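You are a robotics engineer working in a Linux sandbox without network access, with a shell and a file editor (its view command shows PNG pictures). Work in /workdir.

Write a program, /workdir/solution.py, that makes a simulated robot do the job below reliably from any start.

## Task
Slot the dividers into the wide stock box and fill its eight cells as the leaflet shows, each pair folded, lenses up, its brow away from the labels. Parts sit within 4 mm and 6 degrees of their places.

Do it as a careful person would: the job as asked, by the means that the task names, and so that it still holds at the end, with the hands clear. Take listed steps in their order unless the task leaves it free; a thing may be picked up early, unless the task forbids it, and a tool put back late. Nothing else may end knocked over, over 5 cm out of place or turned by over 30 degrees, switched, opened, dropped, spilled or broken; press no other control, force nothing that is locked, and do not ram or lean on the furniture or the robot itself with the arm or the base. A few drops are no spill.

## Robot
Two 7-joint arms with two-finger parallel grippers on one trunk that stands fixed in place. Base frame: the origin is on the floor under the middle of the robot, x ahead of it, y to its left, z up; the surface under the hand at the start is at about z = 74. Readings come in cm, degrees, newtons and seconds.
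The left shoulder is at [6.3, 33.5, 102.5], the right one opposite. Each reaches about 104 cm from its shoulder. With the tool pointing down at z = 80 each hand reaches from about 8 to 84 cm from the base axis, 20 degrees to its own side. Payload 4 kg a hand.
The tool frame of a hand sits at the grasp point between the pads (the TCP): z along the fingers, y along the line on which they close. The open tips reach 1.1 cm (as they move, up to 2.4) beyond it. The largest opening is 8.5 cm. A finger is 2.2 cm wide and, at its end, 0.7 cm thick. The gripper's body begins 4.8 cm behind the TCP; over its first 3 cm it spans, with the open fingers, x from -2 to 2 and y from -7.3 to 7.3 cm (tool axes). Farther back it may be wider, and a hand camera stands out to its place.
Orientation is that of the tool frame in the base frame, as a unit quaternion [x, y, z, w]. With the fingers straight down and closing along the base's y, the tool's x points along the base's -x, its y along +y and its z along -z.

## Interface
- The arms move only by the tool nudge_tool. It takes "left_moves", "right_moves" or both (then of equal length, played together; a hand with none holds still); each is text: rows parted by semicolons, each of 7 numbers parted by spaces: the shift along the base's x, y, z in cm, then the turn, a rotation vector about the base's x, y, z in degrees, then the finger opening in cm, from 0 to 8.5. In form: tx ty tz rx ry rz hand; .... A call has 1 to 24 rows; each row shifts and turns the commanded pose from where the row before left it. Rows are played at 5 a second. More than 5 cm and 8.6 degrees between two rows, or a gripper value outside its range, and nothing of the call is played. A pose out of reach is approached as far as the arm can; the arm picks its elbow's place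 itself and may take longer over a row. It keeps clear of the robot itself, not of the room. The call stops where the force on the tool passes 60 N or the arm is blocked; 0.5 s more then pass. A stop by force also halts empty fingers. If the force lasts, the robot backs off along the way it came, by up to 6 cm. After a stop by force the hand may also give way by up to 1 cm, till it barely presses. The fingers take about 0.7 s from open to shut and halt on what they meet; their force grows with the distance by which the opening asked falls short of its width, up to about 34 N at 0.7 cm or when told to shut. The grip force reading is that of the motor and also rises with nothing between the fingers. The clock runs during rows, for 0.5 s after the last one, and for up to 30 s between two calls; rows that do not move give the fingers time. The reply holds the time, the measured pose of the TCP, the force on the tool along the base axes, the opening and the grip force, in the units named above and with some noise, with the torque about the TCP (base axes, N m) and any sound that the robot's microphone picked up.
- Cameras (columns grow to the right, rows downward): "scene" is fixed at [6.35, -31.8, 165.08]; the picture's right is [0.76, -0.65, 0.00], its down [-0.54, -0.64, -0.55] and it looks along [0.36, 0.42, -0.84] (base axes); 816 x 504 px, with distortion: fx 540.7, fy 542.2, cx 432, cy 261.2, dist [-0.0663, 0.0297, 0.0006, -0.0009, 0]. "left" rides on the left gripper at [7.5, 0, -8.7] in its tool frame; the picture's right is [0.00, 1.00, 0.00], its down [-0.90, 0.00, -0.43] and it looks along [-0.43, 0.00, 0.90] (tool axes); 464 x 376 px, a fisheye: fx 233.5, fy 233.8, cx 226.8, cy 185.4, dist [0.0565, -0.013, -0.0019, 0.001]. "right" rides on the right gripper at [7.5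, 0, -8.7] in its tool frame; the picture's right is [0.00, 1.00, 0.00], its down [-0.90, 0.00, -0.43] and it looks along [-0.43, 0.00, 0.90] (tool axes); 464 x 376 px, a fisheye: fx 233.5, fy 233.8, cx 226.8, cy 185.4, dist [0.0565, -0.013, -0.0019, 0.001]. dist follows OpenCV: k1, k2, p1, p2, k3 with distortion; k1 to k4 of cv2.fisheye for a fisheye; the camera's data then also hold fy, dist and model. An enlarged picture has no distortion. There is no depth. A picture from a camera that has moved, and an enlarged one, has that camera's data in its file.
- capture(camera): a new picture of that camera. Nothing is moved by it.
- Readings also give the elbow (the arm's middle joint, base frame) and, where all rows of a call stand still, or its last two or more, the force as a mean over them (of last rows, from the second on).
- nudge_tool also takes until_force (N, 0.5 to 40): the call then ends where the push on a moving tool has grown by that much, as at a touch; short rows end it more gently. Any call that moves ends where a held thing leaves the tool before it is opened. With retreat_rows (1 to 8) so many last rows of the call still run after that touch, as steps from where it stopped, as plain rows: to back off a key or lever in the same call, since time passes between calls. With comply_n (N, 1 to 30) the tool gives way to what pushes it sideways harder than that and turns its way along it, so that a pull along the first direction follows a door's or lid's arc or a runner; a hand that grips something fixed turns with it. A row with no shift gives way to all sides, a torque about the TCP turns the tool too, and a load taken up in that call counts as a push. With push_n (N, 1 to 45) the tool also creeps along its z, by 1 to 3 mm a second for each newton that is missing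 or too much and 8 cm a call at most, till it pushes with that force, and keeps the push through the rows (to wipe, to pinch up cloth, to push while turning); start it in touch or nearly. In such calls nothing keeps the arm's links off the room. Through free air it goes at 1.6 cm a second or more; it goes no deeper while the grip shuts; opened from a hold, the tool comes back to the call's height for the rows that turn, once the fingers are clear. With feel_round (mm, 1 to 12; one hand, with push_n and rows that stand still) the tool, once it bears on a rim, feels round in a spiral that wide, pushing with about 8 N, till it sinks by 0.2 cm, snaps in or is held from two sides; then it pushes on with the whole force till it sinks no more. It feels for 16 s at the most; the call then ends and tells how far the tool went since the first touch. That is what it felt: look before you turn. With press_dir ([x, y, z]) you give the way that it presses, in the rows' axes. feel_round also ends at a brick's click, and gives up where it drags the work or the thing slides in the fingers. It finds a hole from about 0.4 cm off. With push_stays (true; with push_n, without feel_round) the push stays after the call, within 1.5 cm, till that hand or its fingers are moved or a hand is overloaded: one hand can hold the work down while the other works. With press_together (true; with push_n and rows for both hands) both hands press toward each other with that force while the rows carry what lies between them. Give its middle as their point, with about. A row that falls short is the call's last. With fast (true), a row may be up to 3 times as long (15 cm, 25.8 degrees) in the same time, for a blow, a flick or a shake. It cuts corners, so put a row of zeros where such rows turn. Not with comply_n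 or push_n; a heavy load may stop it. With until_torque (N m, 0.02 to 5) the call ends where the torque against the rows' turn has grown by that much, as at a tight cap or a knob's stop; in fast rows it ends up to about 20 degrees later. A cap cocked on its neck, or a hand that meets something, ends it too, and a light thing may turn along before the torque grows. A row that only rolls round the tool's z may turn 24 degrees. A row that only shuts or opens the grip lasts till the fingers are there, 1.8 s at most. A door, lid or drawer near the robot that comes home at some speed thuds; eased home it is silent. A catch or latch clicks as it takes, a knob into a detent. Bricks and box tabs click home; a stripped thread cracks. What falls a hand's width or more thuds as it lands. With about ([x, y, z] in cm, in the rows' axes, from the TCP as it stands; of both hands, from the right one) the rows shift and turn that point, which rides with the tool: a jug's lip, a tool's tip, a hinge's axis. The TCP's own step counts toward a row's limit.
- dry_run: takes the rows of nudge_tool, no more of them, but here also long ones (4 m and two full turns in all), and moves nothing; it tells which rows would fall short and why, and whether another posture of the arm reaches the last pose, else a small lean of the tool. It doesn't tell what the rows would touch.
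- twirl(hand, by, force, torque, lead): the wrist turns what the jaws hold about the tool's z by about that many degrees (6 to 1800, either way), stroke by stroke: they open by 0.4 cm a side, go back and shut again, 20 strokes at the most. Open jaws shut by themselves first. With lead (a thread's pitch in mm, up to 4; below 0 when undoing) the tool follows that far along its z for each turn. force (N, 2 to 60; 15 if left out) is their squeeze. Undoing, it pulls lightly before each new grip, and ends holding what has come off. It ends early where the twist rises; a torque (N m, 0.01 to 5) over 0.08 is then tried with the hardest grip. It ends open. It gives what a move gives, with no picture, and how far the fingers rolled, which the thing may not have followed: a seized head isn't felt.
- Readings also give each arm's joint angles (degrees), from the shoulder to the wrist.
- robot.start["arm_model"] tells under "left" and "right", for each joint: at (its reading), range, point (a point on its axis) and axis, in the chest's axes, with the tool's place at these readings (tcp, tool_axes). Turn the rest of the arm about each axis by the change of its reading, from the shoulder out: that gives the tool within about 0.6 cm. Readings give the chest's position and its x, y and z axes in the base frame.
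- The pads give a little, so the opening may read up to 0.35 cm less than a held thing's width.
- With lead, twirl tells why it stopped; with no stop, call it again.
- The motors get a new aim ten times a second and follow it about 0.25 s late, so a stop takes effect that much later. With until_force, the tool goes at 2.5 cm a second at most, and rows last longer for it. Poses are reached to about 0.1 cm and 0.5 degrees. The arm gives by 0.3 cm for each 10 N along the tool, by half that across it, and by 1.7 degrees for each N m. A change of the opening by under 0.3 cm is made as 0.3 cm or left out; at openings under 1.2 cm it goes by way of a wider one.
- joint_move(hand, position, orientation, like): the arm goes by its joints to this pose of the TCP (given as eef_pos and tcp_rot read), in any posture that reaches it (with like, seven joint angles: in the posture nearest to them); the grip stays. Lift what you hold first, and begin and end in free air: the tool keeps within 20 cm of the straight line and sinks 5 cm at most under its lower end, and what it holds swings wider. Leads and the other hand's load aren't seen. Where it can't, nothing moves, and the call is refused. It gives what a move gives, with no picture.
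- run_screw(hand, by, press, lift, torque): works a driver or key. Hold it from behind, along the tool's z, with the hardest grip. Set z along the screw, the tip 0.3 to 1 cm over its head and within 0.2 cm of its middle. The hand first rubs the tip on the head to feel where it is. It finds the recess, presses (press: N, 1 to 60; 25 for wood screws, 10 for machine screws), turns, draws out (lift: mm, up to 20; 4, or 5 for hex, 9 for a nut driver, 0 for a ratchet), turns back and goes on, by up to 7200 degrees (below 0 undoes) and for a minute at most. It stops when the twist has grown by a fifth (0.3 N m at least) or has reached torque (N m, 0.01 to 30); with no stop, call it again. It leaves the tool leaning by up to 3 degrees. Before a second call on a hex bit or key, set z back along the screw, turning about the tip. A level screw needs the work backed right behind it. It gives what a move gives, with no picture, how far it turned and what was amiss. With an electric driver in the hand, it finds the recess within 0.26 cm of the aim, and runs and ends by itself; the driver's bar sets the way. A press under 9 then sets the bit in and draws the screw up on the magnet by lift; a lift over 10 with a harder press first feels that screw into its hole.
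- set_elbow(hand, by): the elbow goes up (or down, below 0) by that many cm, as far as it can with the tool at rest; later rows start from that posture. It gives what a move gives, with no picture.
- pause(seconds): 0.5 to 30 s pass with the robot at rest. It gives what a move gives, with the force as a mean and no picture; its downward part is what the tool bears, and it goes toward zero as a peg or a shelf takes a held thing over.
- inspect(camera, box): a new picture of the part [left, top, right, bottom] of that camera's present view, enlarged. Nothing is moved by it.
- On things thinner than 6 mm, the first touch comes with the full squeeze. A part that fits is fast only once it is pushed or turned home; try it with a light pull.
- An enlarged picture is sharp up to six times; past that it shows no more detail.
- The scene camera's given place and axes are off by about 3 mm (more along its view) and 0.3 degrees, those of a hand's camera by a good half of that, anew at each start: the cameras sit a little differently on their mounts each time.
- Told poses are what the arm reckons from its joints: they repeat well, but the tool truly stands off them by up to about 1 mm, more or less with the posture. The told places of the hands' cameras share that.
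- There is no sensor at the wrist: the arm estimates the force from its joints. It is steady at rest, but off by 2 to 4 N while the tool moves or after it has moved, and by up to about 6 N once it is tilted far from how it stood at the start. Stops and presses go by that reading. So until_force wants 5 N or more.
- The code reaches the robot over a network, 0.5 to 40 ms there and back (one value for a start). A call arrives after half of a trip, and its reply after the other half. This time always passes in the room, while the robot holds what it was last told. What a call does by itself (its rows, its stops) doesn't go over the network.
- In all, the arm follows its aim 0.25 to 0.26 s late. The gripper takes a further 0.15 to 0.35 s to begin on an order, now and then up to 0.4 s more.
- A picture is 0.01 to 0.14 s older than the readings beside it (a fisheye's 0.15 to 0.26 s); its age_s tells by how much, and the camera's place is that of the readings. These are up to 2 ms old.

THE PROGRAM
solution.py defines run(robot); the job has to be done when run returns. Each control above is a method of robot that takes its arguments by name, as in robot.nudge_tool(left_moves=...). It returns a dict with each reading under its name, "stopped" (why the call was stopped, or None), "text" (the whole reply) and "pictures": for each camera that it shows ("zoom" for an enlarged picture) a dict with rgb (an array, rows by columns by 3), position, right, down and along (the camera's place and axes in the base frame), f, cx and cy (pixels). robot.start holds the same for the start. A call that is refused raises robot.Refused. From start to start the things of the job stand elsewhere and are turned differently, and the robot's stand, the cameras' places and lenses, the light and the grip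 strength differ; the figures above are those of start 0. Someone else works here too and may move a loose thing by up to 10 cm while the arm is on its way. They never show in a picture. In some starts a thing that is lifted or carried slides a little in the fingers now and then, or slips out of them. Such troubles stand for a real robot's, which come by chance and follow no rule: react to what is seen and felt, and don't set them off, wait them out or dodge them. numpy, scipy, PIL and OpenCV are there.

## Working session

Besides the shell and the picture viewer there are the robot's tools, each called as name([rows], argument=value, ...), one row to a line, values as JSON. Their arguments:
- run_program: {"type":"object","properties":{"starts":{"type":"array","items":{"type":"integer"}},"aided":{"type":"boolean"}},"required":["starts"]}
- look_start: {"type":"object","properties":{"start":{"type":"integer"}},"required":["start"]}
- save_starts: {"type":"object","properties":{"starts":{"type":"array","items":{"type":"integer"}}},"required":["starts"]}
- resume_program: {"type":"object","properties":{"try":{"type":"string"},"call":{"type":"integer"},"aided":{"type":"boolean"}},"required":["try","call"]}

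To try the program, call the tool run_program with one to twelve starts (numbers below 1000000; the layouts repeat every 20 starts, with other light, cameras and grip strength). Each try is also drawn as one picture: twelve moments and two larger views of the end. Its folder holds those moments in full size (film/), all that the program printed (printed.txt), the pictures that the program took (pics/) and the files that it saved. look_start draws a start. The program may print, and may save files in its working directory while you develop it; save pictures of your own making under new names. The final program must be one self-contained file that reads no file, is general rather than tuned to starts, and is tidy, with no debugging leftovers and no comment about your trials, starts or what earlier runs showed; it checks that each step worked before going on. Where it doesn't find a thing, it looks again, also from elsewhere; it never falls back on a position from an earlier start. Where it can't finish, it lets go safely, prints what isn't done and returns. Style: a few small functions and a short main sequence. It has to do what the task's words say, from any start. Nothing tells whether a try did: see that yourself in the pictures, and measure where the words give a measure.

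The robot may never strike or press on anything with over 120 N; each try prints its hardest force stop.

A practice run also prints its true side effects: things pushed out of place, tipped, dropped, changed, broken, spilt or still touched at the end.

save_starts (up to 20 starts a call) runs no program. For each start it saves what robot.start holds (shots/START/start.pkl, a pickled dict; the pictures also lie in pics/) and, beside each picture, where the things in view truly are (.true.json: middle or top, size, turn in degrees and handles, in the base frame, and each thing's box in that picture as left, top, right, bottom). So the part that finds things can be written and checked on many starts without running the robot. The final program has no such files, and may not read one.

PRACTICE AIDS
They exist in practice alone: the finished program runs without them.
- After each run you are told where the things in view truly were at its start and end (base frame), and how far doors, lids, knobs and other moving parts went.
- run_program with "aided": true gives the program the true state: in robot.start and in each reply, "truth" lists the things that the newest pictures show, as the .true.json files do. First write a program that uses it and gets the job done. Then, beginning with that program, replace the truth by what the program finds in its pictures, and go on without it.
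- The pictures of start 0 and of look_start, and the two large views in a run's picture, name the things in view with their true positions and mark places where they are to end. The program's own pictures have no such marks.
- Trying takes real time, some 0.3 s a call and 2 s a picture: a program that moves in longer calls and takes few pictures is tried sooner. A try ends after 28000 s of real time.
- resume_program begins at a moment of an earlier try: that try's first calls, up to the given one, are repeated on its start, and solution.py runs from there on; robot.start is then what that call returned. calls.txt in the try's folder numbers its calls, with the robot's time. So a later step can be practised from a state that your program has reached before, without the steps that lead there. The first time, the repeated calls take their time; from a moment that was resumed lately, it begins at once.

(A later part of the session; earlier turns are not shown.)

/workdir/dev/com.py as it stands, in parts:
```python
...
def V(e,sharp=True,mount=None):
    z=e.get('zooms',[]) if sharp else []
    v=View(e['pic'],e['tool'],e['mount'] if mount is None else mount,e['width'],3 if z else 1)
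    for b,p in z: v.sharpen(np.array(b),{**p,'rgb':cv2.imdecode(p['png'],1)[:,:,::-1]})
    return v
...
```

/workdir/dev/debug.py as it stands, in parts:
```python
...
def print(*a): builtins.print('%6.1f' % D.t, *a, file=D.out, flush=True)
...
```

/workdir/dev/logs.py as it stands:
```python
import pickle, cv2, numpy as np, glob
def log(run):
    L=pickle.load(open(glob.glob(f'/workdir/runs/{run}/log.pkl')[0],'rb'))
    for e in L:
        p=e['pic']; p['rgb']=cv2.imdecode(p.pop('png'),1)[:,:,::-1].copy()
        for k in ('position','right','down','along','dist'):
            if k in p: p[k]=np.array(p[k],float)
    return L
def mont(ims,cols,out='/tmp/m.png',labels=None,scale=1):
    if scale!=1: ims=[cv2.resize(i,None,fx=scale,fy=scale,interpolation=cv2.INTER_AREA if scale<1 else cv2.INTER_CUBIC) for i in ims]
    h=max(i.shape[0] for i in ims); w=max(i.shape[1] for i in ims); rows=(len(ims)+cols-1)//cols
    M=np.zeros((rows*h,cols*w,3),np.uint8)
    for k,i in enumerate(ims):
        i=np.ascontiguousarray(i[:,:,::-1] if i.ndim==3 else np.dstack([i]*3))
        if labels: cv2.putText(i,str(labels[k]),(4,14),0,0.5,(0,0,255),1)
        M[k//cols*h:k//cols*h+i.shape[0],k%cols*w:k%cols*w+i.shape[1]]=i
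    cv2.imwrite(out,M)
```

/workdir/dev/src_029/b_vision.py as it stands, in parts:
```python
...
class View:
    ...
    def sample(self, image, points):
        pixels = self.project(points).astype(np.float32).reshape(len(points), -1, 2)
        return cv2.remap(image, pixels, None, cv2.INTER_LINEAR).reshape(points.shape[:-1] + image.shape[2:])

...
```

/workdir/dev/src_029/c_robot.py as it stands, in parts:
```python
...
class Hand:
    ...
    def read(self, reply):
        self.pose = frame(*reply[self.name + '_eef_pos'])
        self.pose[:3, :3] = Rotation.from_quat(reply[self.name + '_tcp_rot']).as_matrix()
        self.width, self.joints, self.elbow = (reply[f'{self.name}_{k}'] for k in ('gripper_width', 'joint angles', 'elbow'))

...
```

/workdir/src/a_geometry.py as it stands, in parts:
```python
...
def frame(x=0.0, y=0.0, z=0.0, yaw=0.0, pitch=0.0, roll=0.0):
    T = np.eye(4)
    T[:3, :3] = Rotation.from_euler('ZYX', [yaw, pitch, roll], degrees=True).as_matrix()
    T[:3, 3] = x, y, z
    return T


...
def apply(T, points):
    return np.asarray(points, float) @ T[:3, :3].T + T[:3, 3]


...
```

View /tmp/m.png

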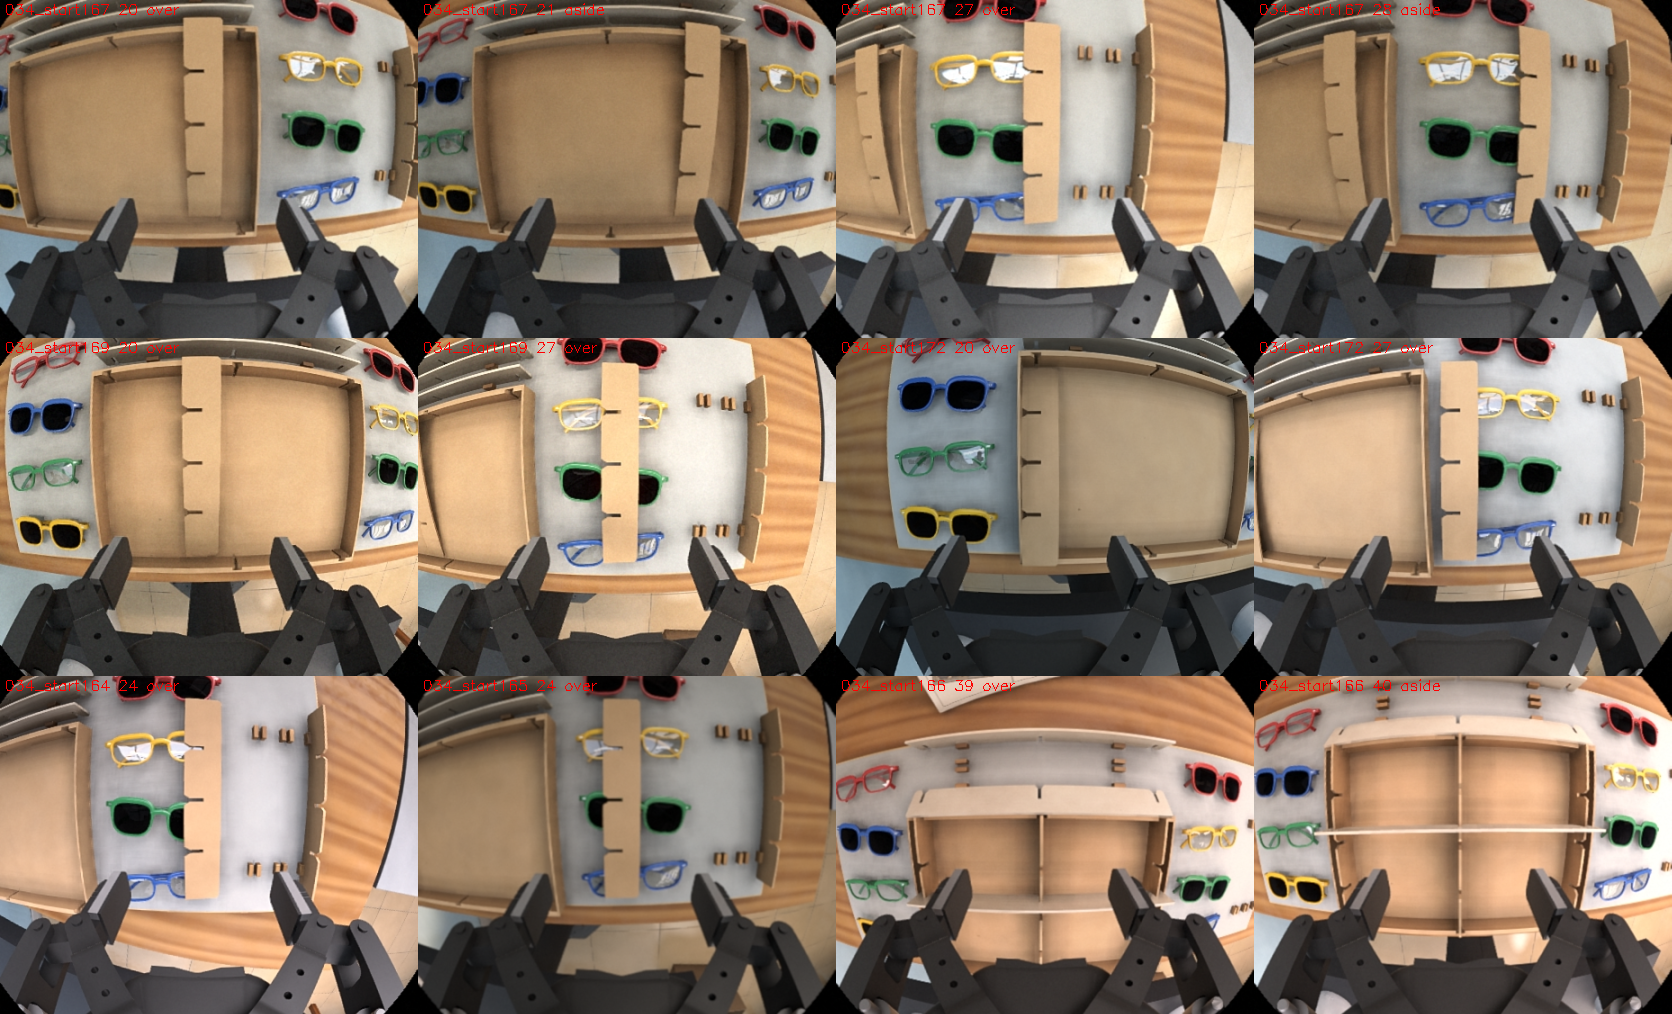

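```bash
cd /workdir; python - <<'E'
import glob,re,os
n=0;full=0
for d in sorted(glob.glob('runs/*')):
    f=d+'/out.txt'
    if not os.path.exists(f): continue
    cur=None;n+=1
    txt=open(f).read()
    full+='Done' in txt
    for l in txt.splitlines():
        if '==' in l: cur=l.split('==')[1].strip()
        if 'stop call' in l and 'force on the tool' not in l: print(d[5:],cur,l[:190])
print(n,full)
E
```

```text
014_start11 white divider near call 95  198.8     stop call 145 left [54.81, 16.9, 87.24] F [0.9, -0.1, 1.5] w 0.0 stopped in row 5 (left hand): the held thing left the tool; the commanded p
016_start20 blue sunglasses call 187  310.9     stop call 203 left [47.18, 43.85, 86.36] F [0.1, 0.7, -0.4] w 5.71 row 7 (left hand): the arm was blocked (upper arm
016_start20 blue sunglasses call 187  327.7     stop call 213 left [52.74, 43.25, 81.71] F [-2.4, 1.3, -0.7] w 0.61 row 3 (left hand): the held thing left the tool; 
016_start20 blue sunglasses call 187  350.7     stop call 227 left [55.14, 42.81, 82.78] F [-1.1, 0.2, -0.8] w 5.08 row 15 (left hand): the arm was blocked (upper ar
016_start20 blue sunglasses call 187  378.9     stop call 242 left [47.93, 46.62, 84.19] F [-1.8, -0.3, -0.2] w 5.71 row 11 (left hand): the arm was blocked (upper ar
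016_start20 blue sunglasses call 187  379.8     stop call 243 left [48.01, 46.6, 84.6] F [-0.8, 0.7, -0.9] w 5.71 row 2 (left hand): the arm was blocked; the comma
016_start20 red reading glasses call 1892 2655.5     stop call 1989 left [38.55, 38.14, 96.49] F [-0.1, 0.0, 0.7] w 5.71 row 16 (left hand): the arm was blocked (upper ar
016_start21 yellow sunglasses call 339  524.9     stop call 359 left [42.98, 27.39, 79.23] F [-2.7, -1.1, 5.7] w 0.0 row 3 (left hand): the held thing left the tool; 
016_start21 blue sunglasses call 1220 1581.4     stop call 1227 left [72.01, 32.06, 86.36] F [2.1, 1.6, 0.4] w 5.68 row 20 (left hand): the arm was blocked; the comm
016_start21 blue sunglasses call 1220 1598.5     stop call 1233 left [69.43, 30.3, 87.76] F [1.5, -0.6, 0.4] w 5.68 row 14 (left hand): the arm was blocked (upper ar
016_start21 blue sunglasses call 1220 1609.0     stop call 1237 left [72.25, 31.6, 83.82] F [2.4, -0.4, -0.9] w 5.68 row 21 (left hand): the arm was blocked; the comm
016_start21 blue sunglasses call 1220 1609.9     stop call 1238 left [72.27, 31.63, 84.66] F [3.5, 1.1, -0.2] w 5.68 row 3 (left hand): the arm was blocked; the comma
016_start21 blue sunglasses call 1220 1619.0     stop call 1241 left [69.33, 31.51, 86.53] F [2.5, 2.1, 0.6] w 5.68 row 15 (left hand): the arm was blocked; the comm
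016_start21 green sunglasses call 1245 1644.9     stop call 1254 left [51.89, 8.26, 80.06] F [-2.8, -3.3, 5.2] w 1.85 row 3 (left hand): the held thing left the tool; 
016_start24 blue sunglasses call 153  282.7     stop call 188 left [45.18, 27.04, 87.75] F [-0.5, 2.3, -1.3] w 5.71 row 8 (left hand): the arm was blocked (upper arm
016_start24 blue sunglasses call 153  290.3     stop call 193 left [43.19, 28.75, 87.39] F [0.0, 1.2, -1.0] w 5.71 row 7 (left hand): the arm was blocked (upper arm
016_start24 blue sunglasses call 153  297.6     stop call 198 left [44.18, 28.49, 87.24] F [0.2, 1.3, -0.7] w 5.71 row 7 (left hand): the arm was blocked (upper arm
016_start24 blue sunglasses call 153  305.2     stop call 203 left [43.24, 28.68, 87.38] F [0.4, 1.2, -1.4] w 5.71 row 8 (left hand): the arm was blocked (upper arm
016_start24 blue sunglasses call 153  312.6     stop call 208 left [43.18, 28.66, 87.37] F [0.3, 0.9, -1.7] w 5.71 row 8 (left hand): the arm was blocked (upper arm
016_start24 green sunglasses call 208  315.8     stop call 209 left [43.21, 27.83, 90.99] F [0.5, 1.7, -0.9] w 5.71 row 3 (left hand): the arm was blocked (upper arm
016_start24 green sunglasses call 208  317.8     stop call 210 left [42.19, 28.75, 93.78] F [0.7, 1.6, -0.1] w 5.71 row 4 (left hand): the arm was blocked (upper arm
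016_start24 green sunglasses call 208  320.1     stop call 211 left [40.01, 32.39, 96.48] F [0.4, 1.3, -1.0] w 5.71 row 5 (left hand): the arm was blocked (upper arm
016_start24 green sunglasses call 208  375.1     stop call 259 right [49.65, -26.79, 79.22] F [-1.6, -1.1, 4.8] w 0.0 row 3 (right hand): the held thing left the tool;
016_start24 red sunglasses call 336  541.0     stop call 373 right [55.29, -27.52, 85.66] F [0.5, -3.4, 0.0] w 3.0 row 24 (right hand): the held thing left the tool
016_start24 blue sunglasses call 392  581.3     stop call 398 left [44.42, 28.64, 87.22] F [0.8, 1.1, -0.8] w 5.71 row 8 (left hand): the arm was blocked (upper arm
016_start24 blue sunglasses call 392  588.8     stop call 403 left [43.36, 27.37, 87.72] F [0.1, 0.6, -0.7] w 5.71 row 8 (left hand): the arm was blocked (upper arm
016_start24 blue sunglasses call 392  596.1     stop call 408 left [44.41, 28.57, 87.35] F [0.7, 0.7, -0.4] w 5.71 row 7 (left hand): the arm was blocked (upper arm
016_start24 blue sunglasses call 392  603.9     stop call 413 left [43.32, 28.85, 87.32] F [-0.4, 0.7, -1.3] w 5.71 row 8 (left hand): the arm was blocked (upper arm
016_start24 blue sunglasses call 392  611.1     stop call 418 left [44.36, 28.38, 87.32] F [0.6, 0.2, 0.2] w 5.71 row 7 (left hand): the arm was blocked (upper arm
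016_start24 blue sunglasses call 392  618.9     stop call 423 left [43.25, 28.62, 87.33] F [1.0, 0.6, -1.0] w 5.71 row 8 (left hand): the arm was blocked (upper arm
016_start24 blue sunglasses call 392  626.4     stop call 428 left [44.72, 28.65, 87.29] F [-0.7, -0.1, 0.0] w 5.71 row 8 (left hand): the arm was blocked (upper arm
016_start24 red sunglasses call 465  720.7     stop call 466 left [36.72, 21.72, 95.29] F [0.3, 1.5, 0.2] w 5.71 row 13 (left hand): the arm was blocked (forearm 
016_start24 red sunglasses call 465  721.8     stop call 467 left [36.63, 22.35, 95.44] F [0.0, 1.6, 0.0] w 5.71 row 3 (left hand): the arm was blocked (forearm o
016_start24 red sunglasses call 465  723.7     stop call 468 left [36.24, 22.02, 95.27] F [-0.3, 0.7, -0.4] w 5.71 row 3 (left hand): the arm was blocked (forearm o
016_start24 red sunglasses call 465  725.5     stop call 469 left [36.25, 22.42, 95.36] F [0.0, 0.6, -0.2] w 5.71 row 3 (left hand): the arm was blocked (forearm o
016_start24 red sunglasses call 465  727.4     stop call 470 left [35.99, 22.01, 95.23] F [0.4, 1.0, -0.3] w 5.71 row 3 (left hand): the arm was blocked (forearm o
016_start24 red sunglasses call 465  728.5     stop call 471 left [35.93, 22.47, 95.37] F [0.4, 0.8, -0.3] w 5.71 row 3 (left hand): the arm was blocked (forearm o
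016_start24 red sunglasses call 465  729.3     stop call 472 left [35.79, 22.14, 95.24] F [0.2, 0.3, -1.2] w 5.71 ft hand): the arm was blocked (forearm on somethi
016_start24 red sunglasses call 465  730.2     stop call 473 left [35.68, 21.96, 95.01] F [-0.3, 0.5, -0.7] w 8.53 row 2 (left hand): the arm was blocked; the comma
016_start24 red sunglasses call 465  731.1     stop call 474 left [35.56, 21.57, 94.88] F [0.5, 1.6, -0.7] w 8.53 ft hand): the arm was blocked (forearm on somethi
016_start24 red sunglasses call 465  732.8     stop call 475 left [35.17, 21.63, 94.54] F [1.5, 1.0, 0.7] w 8.53 row 2 (left hand): the arm was blocked (forearm o
016_start24 red sunglasses call 465  734.0     stop call 476 left [35.09, 21.3, 94.45] F [0.7, -0.3, 0.6] w 8.53 ft hand): the arm was blocked; the commanded pose
016_start24 red sunglasses call 465  735.7     stop call 477 left [35.26, 21.36, 94.2] F [0.4, 1.2, 0.5] w 8.53 row 2 (left hand): the arm was blocked (forearm o
016_start24 red sunglasses call 465  736.9     stop call 478 left [35.17, 21.14, 94.16] F [0.3, 0.3, -0.4] w 8.53 ft hand): the arm was blocked (forearm on somethi
016_start24 red reading glasses call 954 1435.0     stop call 993 left [64.06, 29.14, 85.94] F [-0.2, 0.7, -0.4] w 8.53 row 10 (left hand): the arm was blocked (upper ar
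016_start24 red reading glasses call 954 1447.6     stop call 1000 left [64.95, 29.2, 86.44] F [-0.4, 0.9, -0.2] w 8.53 row 7 (left hand): the arm was blocked (forearm o
016_start24 red reading glasses call 954 1505.2     stop call 1027 left [71.29, 34.88, 77.37] F [0.3, 0.6, 0.2] w 0.0 row 3 (left hand): the held thing left the tool; 
016_start24 blue reading glasses call 1041 1564.8     stop call 1070 left [43.7, 23.25, 96.13] F [0.5, 1.5, -0.2] w 8.48 row 8 (left hand): the arm was blocked (upper arm
016_start24 blue reading glasses call 1041 1566.7     stop call 1071 left [42.97, 23.33, 96.4] F [-0.5, 1.6, 0.1] w 8.48 row 3 (left hand): the arm was blocked (upper arm
016_start24 blue reading glasses call 1041 1567.8     stop call 1072 left [42.36, 24.55, 96.71] F [0.0, -0.1, -0.2] w 8.48 row 3 (left hand): the arm was blocked (upper arm
016_start24 blue reading glasses call 1041 1569.7     stop call 1073 left [41.8, 23.21, 96.88] F [-0.3, 0.8, -1.7] w 8.48 row 3 (left hand): the arm was blocked (upper arm
016_start24 blue reading glasses call 1041 1584.2     stop call 1084 left [34.64, 36.89, 92.06] F [0.3, 1.6, -0.6] w 8.48 row 4 (left hand): the arm was blocked (upper arm
016_start24 blue reading glasses call 1041 1599.0     stop call 1095 left [44.43, 24.64, 96.14] F [-0.4, 1.3, 0.3] w 8.48 row 9 (left hand): the arm was blocked (upper arm
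016_start24 blue reading glasses call 1041 1600.9     stop call 1096 left [43.62, 23.25, 96.47] F [-0.8, 1.2, -0.4] w 8.48 row 3 (left hand): the arm was blocked (upper arm
016_start24 blue reading glasses call 1041 1602.0     stop call 1097 left [42.96, 24.55, 96.69] F [-0.8, 0.7, 0.4] w 8.48 row 3 (left hand): the arm was blocked (upper arm
016_start24 blue reading glasses call 1041 1603.9     stop call 1098 left [42.01, 23.14, 96.94] F [0.0, 0.8, -0.2] w 8.48 row 3 (left hand): the arm was blocked (upper arm
016_start24 blue reading glasses call 1041 1636.5     stop call 1124 left [44.79, 24.41, 96.05] F [0.4, 0.6, -0.7] w 8.48 row 9 (left hand): the arm was blocked (upper arm
016_start24 blue reading glasses call 1041 1638.3     stop call 1125 left [43.92, 23.07, 96.23] F [0.5, 1.2, 0.6] w 8.48 row 3 (left hand): the arm was blocked (upper arm
016_start24 blue reading glasses call 1041 1639.5     stop call 1126 left [43.23, 24.53, 96.52] F [0.1, 1.4, -0.3] w 8.48 row 3 (left hand): the arm was blocked (upper arm
016_start24 blue reading glasses call 1041 1641.3     stop call 1127 left [42.32, 23.13, 96.78] F [-0.4, 2.1, -0.3] w 8.48 row 3 (left hand): the arm was blocked (upper arm
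016_start24 blue reading glasses call 1041 1655.4     stop call 1138 left [33.97, 35.09, 92.18] F [-1.2, 0.3, -0.4] w 8.48 row 4 (left hand): the arm was blocked (upper arm
016_start24 blue reading glasses call 1041 1670.0     stop call 1149 left [44.19, 24.46, 96.07] F [-0.2, 0.2, 0.0] w 8.48 row 9 (left hand): the arm was blocked (upper arm
016_start24 blue reading glasses call 1041 1671.9     stop call 1150 left [43.36, 23.19, 96.32] F [0.1, 1.5, -0.3] w 8.48 row 3 (left hand): the arm was blocked (upper arm
016_start24 blue reading glasses call 1041 1673.0     stop call 1151 left [42.7, 24.65, 96.56] F [-0.1, 0.8, 0.3] w 8.48 row 3 (left hand): the arm was blocked (upper arm
016_start24 blue reading glasses call 1041 1674.9     stop call 1152 left [42.02, 23.33, 96.9] F [1.3, 0.5, 0.3] w 8.48 row 3 (left hand): the arm was blocked (upper arm
016_start24 blue reading glasses call 1041 1689.1     stop call 1163 left [34.21, 33.35, 92.22] F [-1.3, 1.3, 0.8] w 8.48 row 5 (left hand): the arm was blocked (upper arm
016_start24 blue reading glasses call 1041 1705.3     stop call 1174 left [44.29, 23.33, 96.09] F [-0.3, 1.7, -0.3] w 8.48 row 9 (left hand): the arm was blocked (upper arm
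016_start24 blue reading glasses call 1041 1706.5     stop call 1175 left [43.47, 24.66, 96.47] F [0.3, 1.6, -0.9] w 8.48 row 3 (left hand): the arm was blocked (upper arm
016_start24 blue reading glasses call 1041 1708.3     stop call 1176 left [42.66, 23.28, 96.74] F [-0.3, 1.3, -0.4] w 8.48 row 3 (left hand): the arm was blocked (upper arm
016_start24 blue reading glasses call 1041 1709.5     stop call 1177 left [42.12, 24.6, 96.96] F [-0.3, 1.0, -0.2] w 8.48 row 3 (left hand): the arm was blocked (upper arm
016_start24 blue reading glasses call 1041 1735.3     stop call 1199 left [42.89, 22.92, 96.13] F [-0.5, 1.9, 0.0] w 8.48 row 8 (left hand): the arm was blocked (upper arm
016_start24 blue reading glasses call 1041 1736.4     stop call 1200 left [42.3, 24.22, 96.46] F [0.4, 1.6, -0.1] w 8.48 row 3 (left hand): the arm was blocked (upper arm
016_start24 blue reading glasses call 1041 1738.3     stop call 1201 left [41.52, 22.91, 96.73] F [-0.2, 1.7, 0.0] w 8.48 row 3 (left hand): the arm was blocked (upper arm
016_start24 blue reading glasses call 1041 1740.2     stop call 1202 left [40.99, 22.89, 96.98] F [0.4, 1.7, -0.3] w 8.48 row 3 (left hand): the arm was blocked (upper arm
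016_start24 blue reading glasses call 1041 1770.8     stop call 1225 left [44.66, 24.76, 96.11] F [0.4, 0.8, 0.3] w 8.48 row 9 (left hand): the arm was blocked (upper arm
016_start24 blue reading glasses call 1041 1772.6     stop call 1226 left [43.74, 23.35, 96.45] F [-0.1, 2.0, -0.6] w 8.48 row 3 (left hand): the arm was blocked (upper arm
016_start24 blue reading glasses call 1041 1773.8     stop call 1227 left [43.04, 24.59, 96.67] F [0.1, 1.2, 1.2] w 8.48 row 3 (left hand): the arm was blocked (upper arm
016_start24 blue reading glasses call 1041 1775.6     stop call 1228 left [42.22, 23.24, 96.93] F [0.3, 1.6, -1.0] w 8.48 row 3 (left hand): the arm was blocked (upper arm
016_start24 yellow reading glasses call 1231 1788.3     stop call 1236 left [33.37, 36.53, 92.05] F [-0.3, 1.5, 0.6] w 8.48 row 5 (left hand): the arm was blocked (upper arm
016_start24 yellow reading glasses call 1231 1804.7     stop call 1247 left [44.22, 23.37, 96.11] F [0.1, 1.2, -0.2] w 8.48 row 9 (left hand): the arm was blocked (upper arm
016_start24 yellow reading glasses call 1231 1805.8     stop call 1248 left [43.46, 24.62, 96.38] F [0.3, 0.8, -0.5] w 8.48 row 3 (left hand): the arm was blocked (upper arm
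016_start24 yellow reading glasses call 1231 1807.6     stop call 1249 left [42.8, 23.34, 96.76] F [0.0, 2.1, -0.5] w 8.48 row 3 (left hand): the arm was blocked (upper arm
016_start24 yellow reading glasses call 1231 1808.7     stop call 1250 left [42.23, 24.63, 96.92] F [0.3, 1.0, 0.3] w 8.48 row 3 (left hand): the arm was blocked (upper arm
016_start24 yellow reading glasses call 1231 1832.7     stop call 1267 left [44.15, 23.02, 96.2] F [-0.2, 1.7, -0.5] w 8.48 row 9 (left hand): the arm was blocked (upper arm
016_start24 yellow reading glasses call 1231 1833.8     stop call 1268 left [43.45, 24.3, 96.48] F [0.5, 1.7, 0.0] w 8.48 row 3 (left hand): the arm was blocked (upper arm
016_start24 yellow reading glasses call 1231 1835.7     stop call 1269 left [42.64, 22.9, 96.65] F [-0.4, 0.9, -0.4] w 8.48 row 3 (left hand): the arm was blocked (upper arm
016_start24 yellow reading glasses call 1231 1836.8     stop call 1270 left [42.07, 24.27, 96.88] F [0.6, 1.8, 0.4] w 8.48 row 3 (left hand): the arm was blocked (upper arm
016_start24 yellow reading glasses call 1231 1845.8     stop call 1275 left [35.77, 37.74, 92.01] F [0.4, 1.1, -0.4] w 8.48 row 5 (left hand): the arm was blocked (upper arm
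016_start24 yellow reading glasses call 1231 1861.1     stop call 1286 left [45.22, 24.76, 96.01] F [-0.3, 0.6, -0.4] w 8.48 row 9 (left hand): the arm was blocked (upper arm
< truncated lines 90-306 >
....1, 0.5, 0.2] w 8.53 row 3 (left hand): the arm was blocked (upper arm
016_start24 yellow reading glasses call 2430 3662.8     stop call 2579 left [42.08, 23.0, 97.14] F [0.0, 1.3, -0.2] w 8.53 row 3 (left hand): the arm was blocked (upper arm
016_start31 blue sunglasses call 149  300.3     stop call 194 left [64.39, 44.05, 82.19] F [1.1, -0.7, 0.7] w 3.52 row 2 (left hand): the held thing left the tool; 
016_start31 green sunglasses call 233  391.2     stop call 254 left [55.73, -8.17, 79.89] F [0.8, 0.2, 9.7] w 1.47 row 3 (left hand): the held thing left the tool; 
016_start31 green sunglasses call 233  441.2     stop call 288 left [40.4, 44.27, 96.66] F [0.1, 0.7, -0.9] w 5.72 row 14 (left hand): the arm was blocked; the comm
016_start31 green sunglasses call 233  443.6     stop call 289 left [40.25, 46.05, 97.09] F [1.1, 0.6, 0.1] w 5.72 row 4 (left hand): the arm was blocked; the comma
016_start31 green sunglasses call 233  445.4     stop call 290 left [40.24, 46.08, 97.12] F [0.2, -0.8, -0.6] w 5.72 row 3 (left hand): the arm was blocked (upper arm
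016_start31 green sunglasses call 233  449.1     stop call 291 left [40.31, 46.59, 97.2] F [1.0, 0.7, -0.5] w 5.72 row 4 (left hand): the arm was blocked (upper arm
016_start31 green sunglasses call 233  451.7     stop call 292 left [39.65, 48.9, 97.48] F [0.6, 0.2, 0.1] w 5.72 row 4 (left hand): the arm was blocked (upper arm
016_start31 green sunglasses call 233  453.7     stop call 293 left [39.41, 50.95, 97.91] F [0.6, -0.2, -0.7] w 5.72 row 4 (left hand): the arm was blocked (upper arm
016_start31 red sunglasses call 447  707.8     stop call 478 right [44.35, 24.13, 79.78] F [-0.9, 0.9, 2.8] w 2.75 row 5 (right hand): the held thing left the tool;
016_start31 red sunglasses call 447  768.2     stop call 518 right [71.93, -9.99, 78.58] F [-1.7, -0.4, 0.1] w 0.55 row 1 (right hand): the held thing left the tool;
016_start31 red sunglasses call 447  787.0     stop call 530 right [77.78, -13.89, 78.67] F [-0.3, -1.0, 2.0] w 0.0 row 1 (right hand): the held thing left the tool;
016_start31 red sunglasses call 642  988.1     stop call 665 right [57.74, -14.95, 84.48] F [-2.8, -1.3, 0.0] w 1.65 row 9 (right hand): the held thing left the tool;
017_start22 yellow sunglasses call 186  502.6     stop call 360 left [40.81, 27.78, 95.96] F [0.8, 1.0, -0.1] w 8.51 row 9 (left hand): the arm was blocked (upper arm
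017_start22 yellow sunglasses call 186  504.5     stop call 361 left [40.44, 29.54, 96.23] F [0.5, -0.8, 0.4] w 8.51 row 3 (left hand): the arm was blocked (upper arm
017_start22 yellow sunglasses call 186  506.4     stop call 362 left [40.2, 30.48, 96.49] F [0.8, -0.5, -0.3] w 8.51 row 3 (left hand): the arm was blocked (upper arm
017_start22 yellow sunglasses call 186  507.5     stop call 363 left [39.91, 32.26, 96.72] F [0.6, -0.6, -0.7] w 8.51 row 3 (left hand): the arm was blocked (upper arm
017_start22 yellow sunglasses call 186  518.8     stop call 367 left [33.41, 29.31, 92.03] F [-0.4, -0.2, 0.4] w 8.51 row 8 (left hand): the arm was blocked (upper arm
017_start22 yellow sunglasses call 186  539.4     stop call 381 left [40.87, 27.5, 96.06] F [0.0, 0.6, 1.3] w 8.51 row 9 (left hand): the arm was blocked (upper arm
017_start22 yellow sunglasses call 186  541.3     stop call 382 left [40.55, 27.86, 96.3] F [0.0, 0.6, 0.3] w 8.51 row 3 (left hand): the arm was blocked (upper arm
017_start22 yellow sunglasses call 186  543.2     stop call 383 left [40.21, 28.04, 96.47] F [1.6, 0.5, 0.4] w 8.51 row 3 (left hand): the arm was blocked (upper arm
017_start22 yellow sunglasses call 186  545.1     stop call 384 left [39.86, 28.19, 96.7] F [0.7, -0.2, 0.9] w 8.51 row 3 (left hand): the arm was blocked (upper arm
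017_start22 red sunglasses call 400  590.4     stop call 420 left [40.0, 28.55, 95.96] F [1.7, -0.9, 0.3] w 8.51 row 9 (left hand): the arm was blocked (upper arm
017_start22 red sunglasses call 400  592.3     stop call 421 left [39.7, 27.63, 96.44] F [-0.3, 0.5, -0.1] w 8.51 row 3 (left hand): the arm was blocked (upper arm
017_start22 red sunglasses call 400  594.2     stop call 422 left [39.41, 27.85, 96.64] F [1.6, 0.4, 0.9] w 8.51 row 3 (left hand): the arm was blocked (upper arm
017_start22 red sunglasses call 400  596.1     stop call 423 left [39.21, 27.99, 96.86] F [1.7, 1.4, 0.6] w 8.51 row 3 (left hand): the arm was blocked (upper arm
017_start22 red sunglasses call 400  630.5     stop call 449 left [39.89, 27.53, 95.99] F [1.5, 0.5, 1.5] w 8.51 row 9 (left hand): the arm was blocked (upper arm
017_start22 red sunglasses call 400  632.5     stop call 450 left [39.57, 28.07, 96.26] F [-0.1, -0.1, 0.2] w 8.51 row 3 (left hand): the arm was blocked (upper arm
017_start22 red sunglasses call 400  633.5     stop call 451 left [39.5, 29.67, 96.57] F [0.3, -1.0, -0.4] w 8.51 row 3 (left hand): the arm was blocked (upper arm
017_start22 red sunglasses call 400  635.4     stop call 452 left [39.39, 28.54, 96.91] F [0.2, 1.4, 1.3] w 8.51 row 3 (left hand): the arm was blocked (upper arm
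017_start22 red sunglasses call 400  638.4     stop call 453 left [39.27, 28.85, 97.04] F [1.2, 0.6, 1.0] w 8.51 row 3 (left hand): the arm was blocked (upper arm
017_start22 red sunglasses call 400  640.3     stop call 454 left [39.16, 30.38, 97.21] F [-0.4, -1.7, 1.8] w 8.51 row 3 (left hand): the arm was blocked (upper arm
017_start22 red sunglasses call 400  642.2     stop call 455 left [39.06, 31.5, 97.45] F [-0.1, -0.9, 0.5] w 8.51 row 3 (left hand): the arm was blocked (upper arm
017_start22 red sunglasses call 400  657.2     stop call 464 left [34.93, 28.53, 95.8] F [0.4, -0.4, 1.0] w 8.51 row 9 (left hand): the arm was blocked (upper arm
017_start22 red sunglasses call 400  659.1     stop call 465 left [35.12, 29.71, 96.08] F [-0.3, -0.8, 0.7] w 8.51 row 3 (left hand): the arm was blocked (upper arm
017_start22 red sunglasses call 400  661.0     stop call 466 left [35.46, 31.43, 96.37] F [-0.1, -0.8, 1.3] w 8.51 row 3 (left hand): the arm was blocked (upper arm
017_start22 red sunglasses call 400  687.4     stop call 490 left [37.45, 28.91, 95.93] F [1.0, -0.1, 0.2] w 8.51 row 9 (left hand): the arm was blocked (upper arm
017_start22 red sunglasses call 400  689.7     stop call 491 left [37.49, 30.48, 96.46] F [1.3, 0.4, 0.7] w 8.51 row 4 (left hand): the arm was blocked (upper arm
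017_start22 red sunglasses call 400  691.6     stop call 492 left [37.5, 31.66, 96.72] F [1.2, 0.2, 1.1] w 8.51 row 3 (left hand): the arm was blocked (upper arm
017_start22 red sunglasses call 400  693.6     stop call 493 left [37.61, 33.54, 97.31] F [0.3, -1.1, 2.9] w 8.51 row 4 (left hand): the arm was blocked (upper arm
017_start22 red sunglasses call 400  696.3     stop call 494 left [37.72, 35.22, 97.58] F [0.5, -1.4, 1.9] w 8.51 row 3 (left hand): the arm was blocked (upper arm
017_start22 red sunglasses call 400  698.3     stop call 495 left [38.08, 38.04, 98.37] F [1.0, -0.2, 0.8] w 8.51 row 4 (left hand): the arm was blocked (upper arm
017_start22 red sunglasses call 400  699.5     stop call 496 left [38.09, 40.55, 98.45] F [0.2, -0.5, 3.3] w 8.51 row 4 (left hand): the arm was blocked (upper arm
017_start22 blue reading glasses call 519  758.9     stop call 540 left [38.64, 28.78, 95.91] F [-1.1, -0.1, -0.3] w 8.51 row 9 (left hand): the arm was blocked (upper arm
017_start22 blue reading glasses call 519  760.8     stop call 541 left [38.52, 29.86, 96.07] F [-0.2, 0.4, 0.4] w 8.51 row 3 (left hand): the arm was blocked (upper arm
017_start22 blue reading glasses call 519  762.7     stop call 542 left [38.43, 31.57, 96.48] F [1.0, -0.4, 0.3] w 8.51 row 3 (left hand): the arm was blocked (upper arm
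017_start22 blue reading glasses call 519  764.6     stop call 543 left [38.44, 33.21, 96.85] F [0.7, -0.8, 0.3] w 8.51 row 3 (left hand): the arm was blocked (upper arm
017_start22 blue reading glasses call 519  796.2     stop call 569 left [40.84, 27.54, 96.1] F [0.3, 0.5, -0.3] w 8.51 row 9 (left hand): the arm was blocked (upper arm
017_start22 blue reading glasses call 519  798.1     stop call 570 left [40.52, 27.72, 96.36] F [-0.5, 0.7, 0.8] w 8.51 row 3 (left hand): the arm was blocked (upper arm
017_start22 blue reading glasses call 519  800.0     stop call 571 left [40.16, 27.82, 96.62] F [0.2, 1.3, -0.4] w 8.51 row 3 (left hand): the arm was blocked (upper arm
017_start22 blue reading glasses call 519  801.9     stop call 572 left [39.9, 28.07, 96.81] F [0.6, 1.5, -0.2] w 8.51 row 3 (left hand): the arm was blocked (upper arm
017_start22 blue reading glasses call 519  836.7     stop call 598 left [38.69, 28.75, 95.92] F [0.8, -1.1, 0.1] w 8.51 row 9 (left hand): the arm was blocked (upper arm
017_start22 blue reading glasses call 519  838.6     stop call 599 left [38.53, 29.78, 96.23] F [-0.7, -0.7, -0.3] w 8.51 row 3 (left hand): the arm was blocked (upper arm
017_start22 blue reading glasses call 519  839.7     stop call 600 left [38.46, 31.33, 96.51] F [-0.9, -1.1, 0.2] w 8.51 row 3 (left hand): the arm was blocked (upper arm
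017_start22 blue reading glasses call 519  841.6     stop call 601 left [38.36, 31.66, 96.72] F [-0.3, -0.7, 1.0] w 8.51 row 3 (left hand): the arm was blocked (upper arm
017_start37 brown divider left call 35   69.2     stop call 43 right [47.79, -39.7, 87.21] F [-0.3, -1.0, -1.0] w 0.0 row 5 (right hand): the held thing left the tool;
017_start38 green reading glasses call 331  545.0     stop call 364 left [39.36, 38.03, 85.98] F [0.3, -1.5, -0.2] w 5.02 row 9 (left hand): the arm was blocked (upper arm
017_start38 green reading glasses call 331  548.0     stop call 365 left [39.66, 38.51, 82.38] F [-1.3, 1.1, 0.4] w 5.02 row 7 (left hand): the arm was blocked (upper arm
017_start38 green reading glasses call 331  550.5     stop call 366 left [39.86, 38.51, 80.01] F [-2.1, 2.6, 4.8] w 5.02 row 6 (left hand): the arm was blocked (upper arm
017_start38 green reading glasses call 331  552.4     stop call 367 left [39.83, 38.31, 78.78] F [-0.7, -6.1, -3.0] w 5.02 row 3 (left hand): the arm was blocked (upper arm
018_start57 red reading glasses call 284  447.4     stop call 297 left [51.12, 24.38, 85.05] F [2.9, 0.0, 1.8] w 4.52 row 24 (left hand): the arm was blocked (upper ar
018_start57 red reading glasses call 284  450.3     stop call 299 left [54.27, 24.56, 85.39] F [2.9, -0.2, 1.6] w 4.52 row 7 (left hand): the arm was blocked (upper arm
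018_start57 red reading glasses call 284  507.0     stop call 332 left [49.41, 23.54, 83.94] F [2.9, 0.5, 2.1] w 4.33 row 2 (left hand): the arm was blocked (upper arm
018_start57 red reading glasses call 284  509.1     stop call 334 left [49.42, 23.2, 85.29] F [3.6, -0.2, 1.9] w 4.33 row 3 (left hand): the arm was blocked (upper arm
018_start57 red reading glasses call 284  511.6     stop call 335 left [50.89, 22.1, 85.23] F [4.0, -0.9, 0.8] w 4.33 row 4 (left hand): the arm was blocked (upper arm
019_start77 red reading glasses call 283  444.8     stop call 295 left [72.06, 34.63, 82.17] F [-1.2, 0.3, -1.6] w 0.0 row 3 (left hand): the held thing left the tool; the commanded pose is now the measured one
019_start77 red reading glasses call 283  492.6     stop call 327 left [71.65, 36.09, 79.64] F [-0.5, -1.0, 1.5] w 0.0 row 3 (left hand): the held thing left the tool; the commanded pose is now the measured one
019_start77 red reading glasses call 283  533.4     stop call 354 left [73.15, 34.0, 82.45] F [-2.0, -1.1, 0.0] w 0.0 row 3 (left hand): the held thing left the tool; the commanded pose is now the measured one
021_start62 brown divider right call 73  124.4     stop call 81 right [37.79, -41.68, 87.27] F [0.5, 0.6, -0.1] w 0.0 row 5 (right hand): the held thing left the tool; the commanded pose is now the measured one
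022_start92 white divider near call 101  173.4     stop call 110 left [55.03, 6.5, 87.17] F [-0.3, 1.5, -0.6] w 0.0 row 5 (left hand): the held thing left the tool; the commanded pose is now the measured one
027_start116 white divider middle call 161  209.5     stop call 172 left [73.15, 6.55, 87.02] F [-0.2, -0.9, 0.7] w 0.0 row 5 (left hand): the held thing left the tool; the commanded pose is now the measured one
027_start116 white divider middle call 161  227.3     stop call 187 left [73.65, 6.74, 86.99] F [0.5, -1.4, 0.9] w 0.0 row 5 (left hand): the held thing left the tool; the commanded pose is now the measured one
028_start100 brown divider middle call 68  107.3     stop call 80 right [47.9, -28.12, 87.25] F [1.9, 0.3, -2.2] w 0.0 row 5 (right hand): the held thing left the tool; the commanded pose is now the measured one
028_start108 white divider middle call 160  213.1     stop call 171 left [63.21, 11.6, 87.08] F [-1.2, 0.1, 0.2] w 0.0 row 5 (left hand): the held thing left the tool; the commanded pose is now the measured one
028_start110 brown divider right call 128  173.8     stop call 138 right [47.88, -46.69, 87.26] F [0.0, 1.5, -0.6] w 0.0 row 5 (right hand): the held thing left the tool; the commanded pose is now the measured one
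029_start121 brown divider left call 16   76.5     stop call 47 right [52.55, -39.74, 86.66] F [1.4, -1.4, 1.7] w 0.0 row 4 (right hand): the held thing left the tool; the commanded pose is now the measured one
029_start131 brown divider right call 100  159.4     stop call 111 right [57.49, -31.69, 87.15] F [-0.6, -2.3, -0.8] w 0.0 row 5 (right hand): the held thing left the tool; the commanded pose is now the measured one
033_start140 brown divider left call 16   76.0     stop call 48 right [45.28, 22.31, 86.87] F [-0.4, -0.9, 1.4] w 0.0 row 13 (right hand): the held thing left the tool; the commanded pose is now the measured one
033_start140 brown divider middle call 102  274.9     stop call 208 right [47.97, -31.73, 87.34] F [0.9, -1.6, 1.4] w 0.0 row 5 (right hand): the held thing left the tool; the commanded pose is now the measured one
033_start143 brown divider left call 16   75.6     stop call 49 right [35.47, 8.16, 87.22] F [-2.4, -0.3, -1.4] w 0.0 row 13 (right hand): the held thing left the tool; the commanded pose is now the measured one
033_start143 brown divider middle call 104  274.2     stop call 215 right [38.08, -46.73, 87.32] F [-1.8, -0.4, -1.2] w 0.0 row 5 (right hand): the held thing left the tool; the commanded pose is now the measured one
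033_start159 yellow reading glasses call 390  675.6     stop call 541 right [39.85, -17.63, 85.49] F [-1.3, 0.2, -0.4] w 3.92 row 4 (right hand): the held thing left the tool; the commanded pose is now the measured one
033_start159 red reading glasses call 585  776.6     stop call 604 left [38.65, -10.64, 82.65] F [-1.1, -1.5, 0.6] w 2.53 row 3 (left hand): the held thing left the tool; the commanded pose is now the measured one
034_start162 brown divider left call 16   77.2     stop call 49 right [35.63, 13.99, 87.19] F [-1.0, -0.2, 1.0] w 0.0 row 13 (right hand): the held thing left the tool; the commanded pose is now the measured one
114 50
```

```bash
cd /workdir; cp -r src dev/src_034; python - <<'E'
exec(open('/workdir/dev/com.py').read())
ims=[]
for r,i in (('034_start169',27),('034_start165',24),('034_start167',20),('034_start172',20),('034_start166',39)):
    e=log(r)[i]; v=V(e)
    t=sorted([t for t in e['truth'] if t['name']==e['kind']+' divider' and t['tilt']>20],key=lambda t:norm(np.array(t['centre'][:2])-v.eye[:2]))[0]
    T=frame(*t['centre'],t['yaw'])@frame(z=0.15)
    if e['kind']=='white': T=T@frame(roll=-41)
    x,y=np.meshgrid(np.arange(-18,18,0.025),np.arange(-3.5,3.5,0.025))
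    p=v.sample(v.log,apply(T,np.stack([x,y,0*x],-1)))
    im=np.clip(np.exp(p)-8,0,255).astype(np.uint8)[:,:,::-1].copy()
    for k in range(-18,18): cv2.line(im,(int((k+18)*40),0),(int((k+18)*40),8),(0,0,255),1)
    for k in range(-3,4): cv2.line(im,(0,int((k+3.5)*40)),(8,int((k+3.5)*40)),(0,0,255),1)
    ims.append(im)
cv2.imwrite('/tmp/m.png',np.vstack(ims))
E
```

```text
(no output)
```

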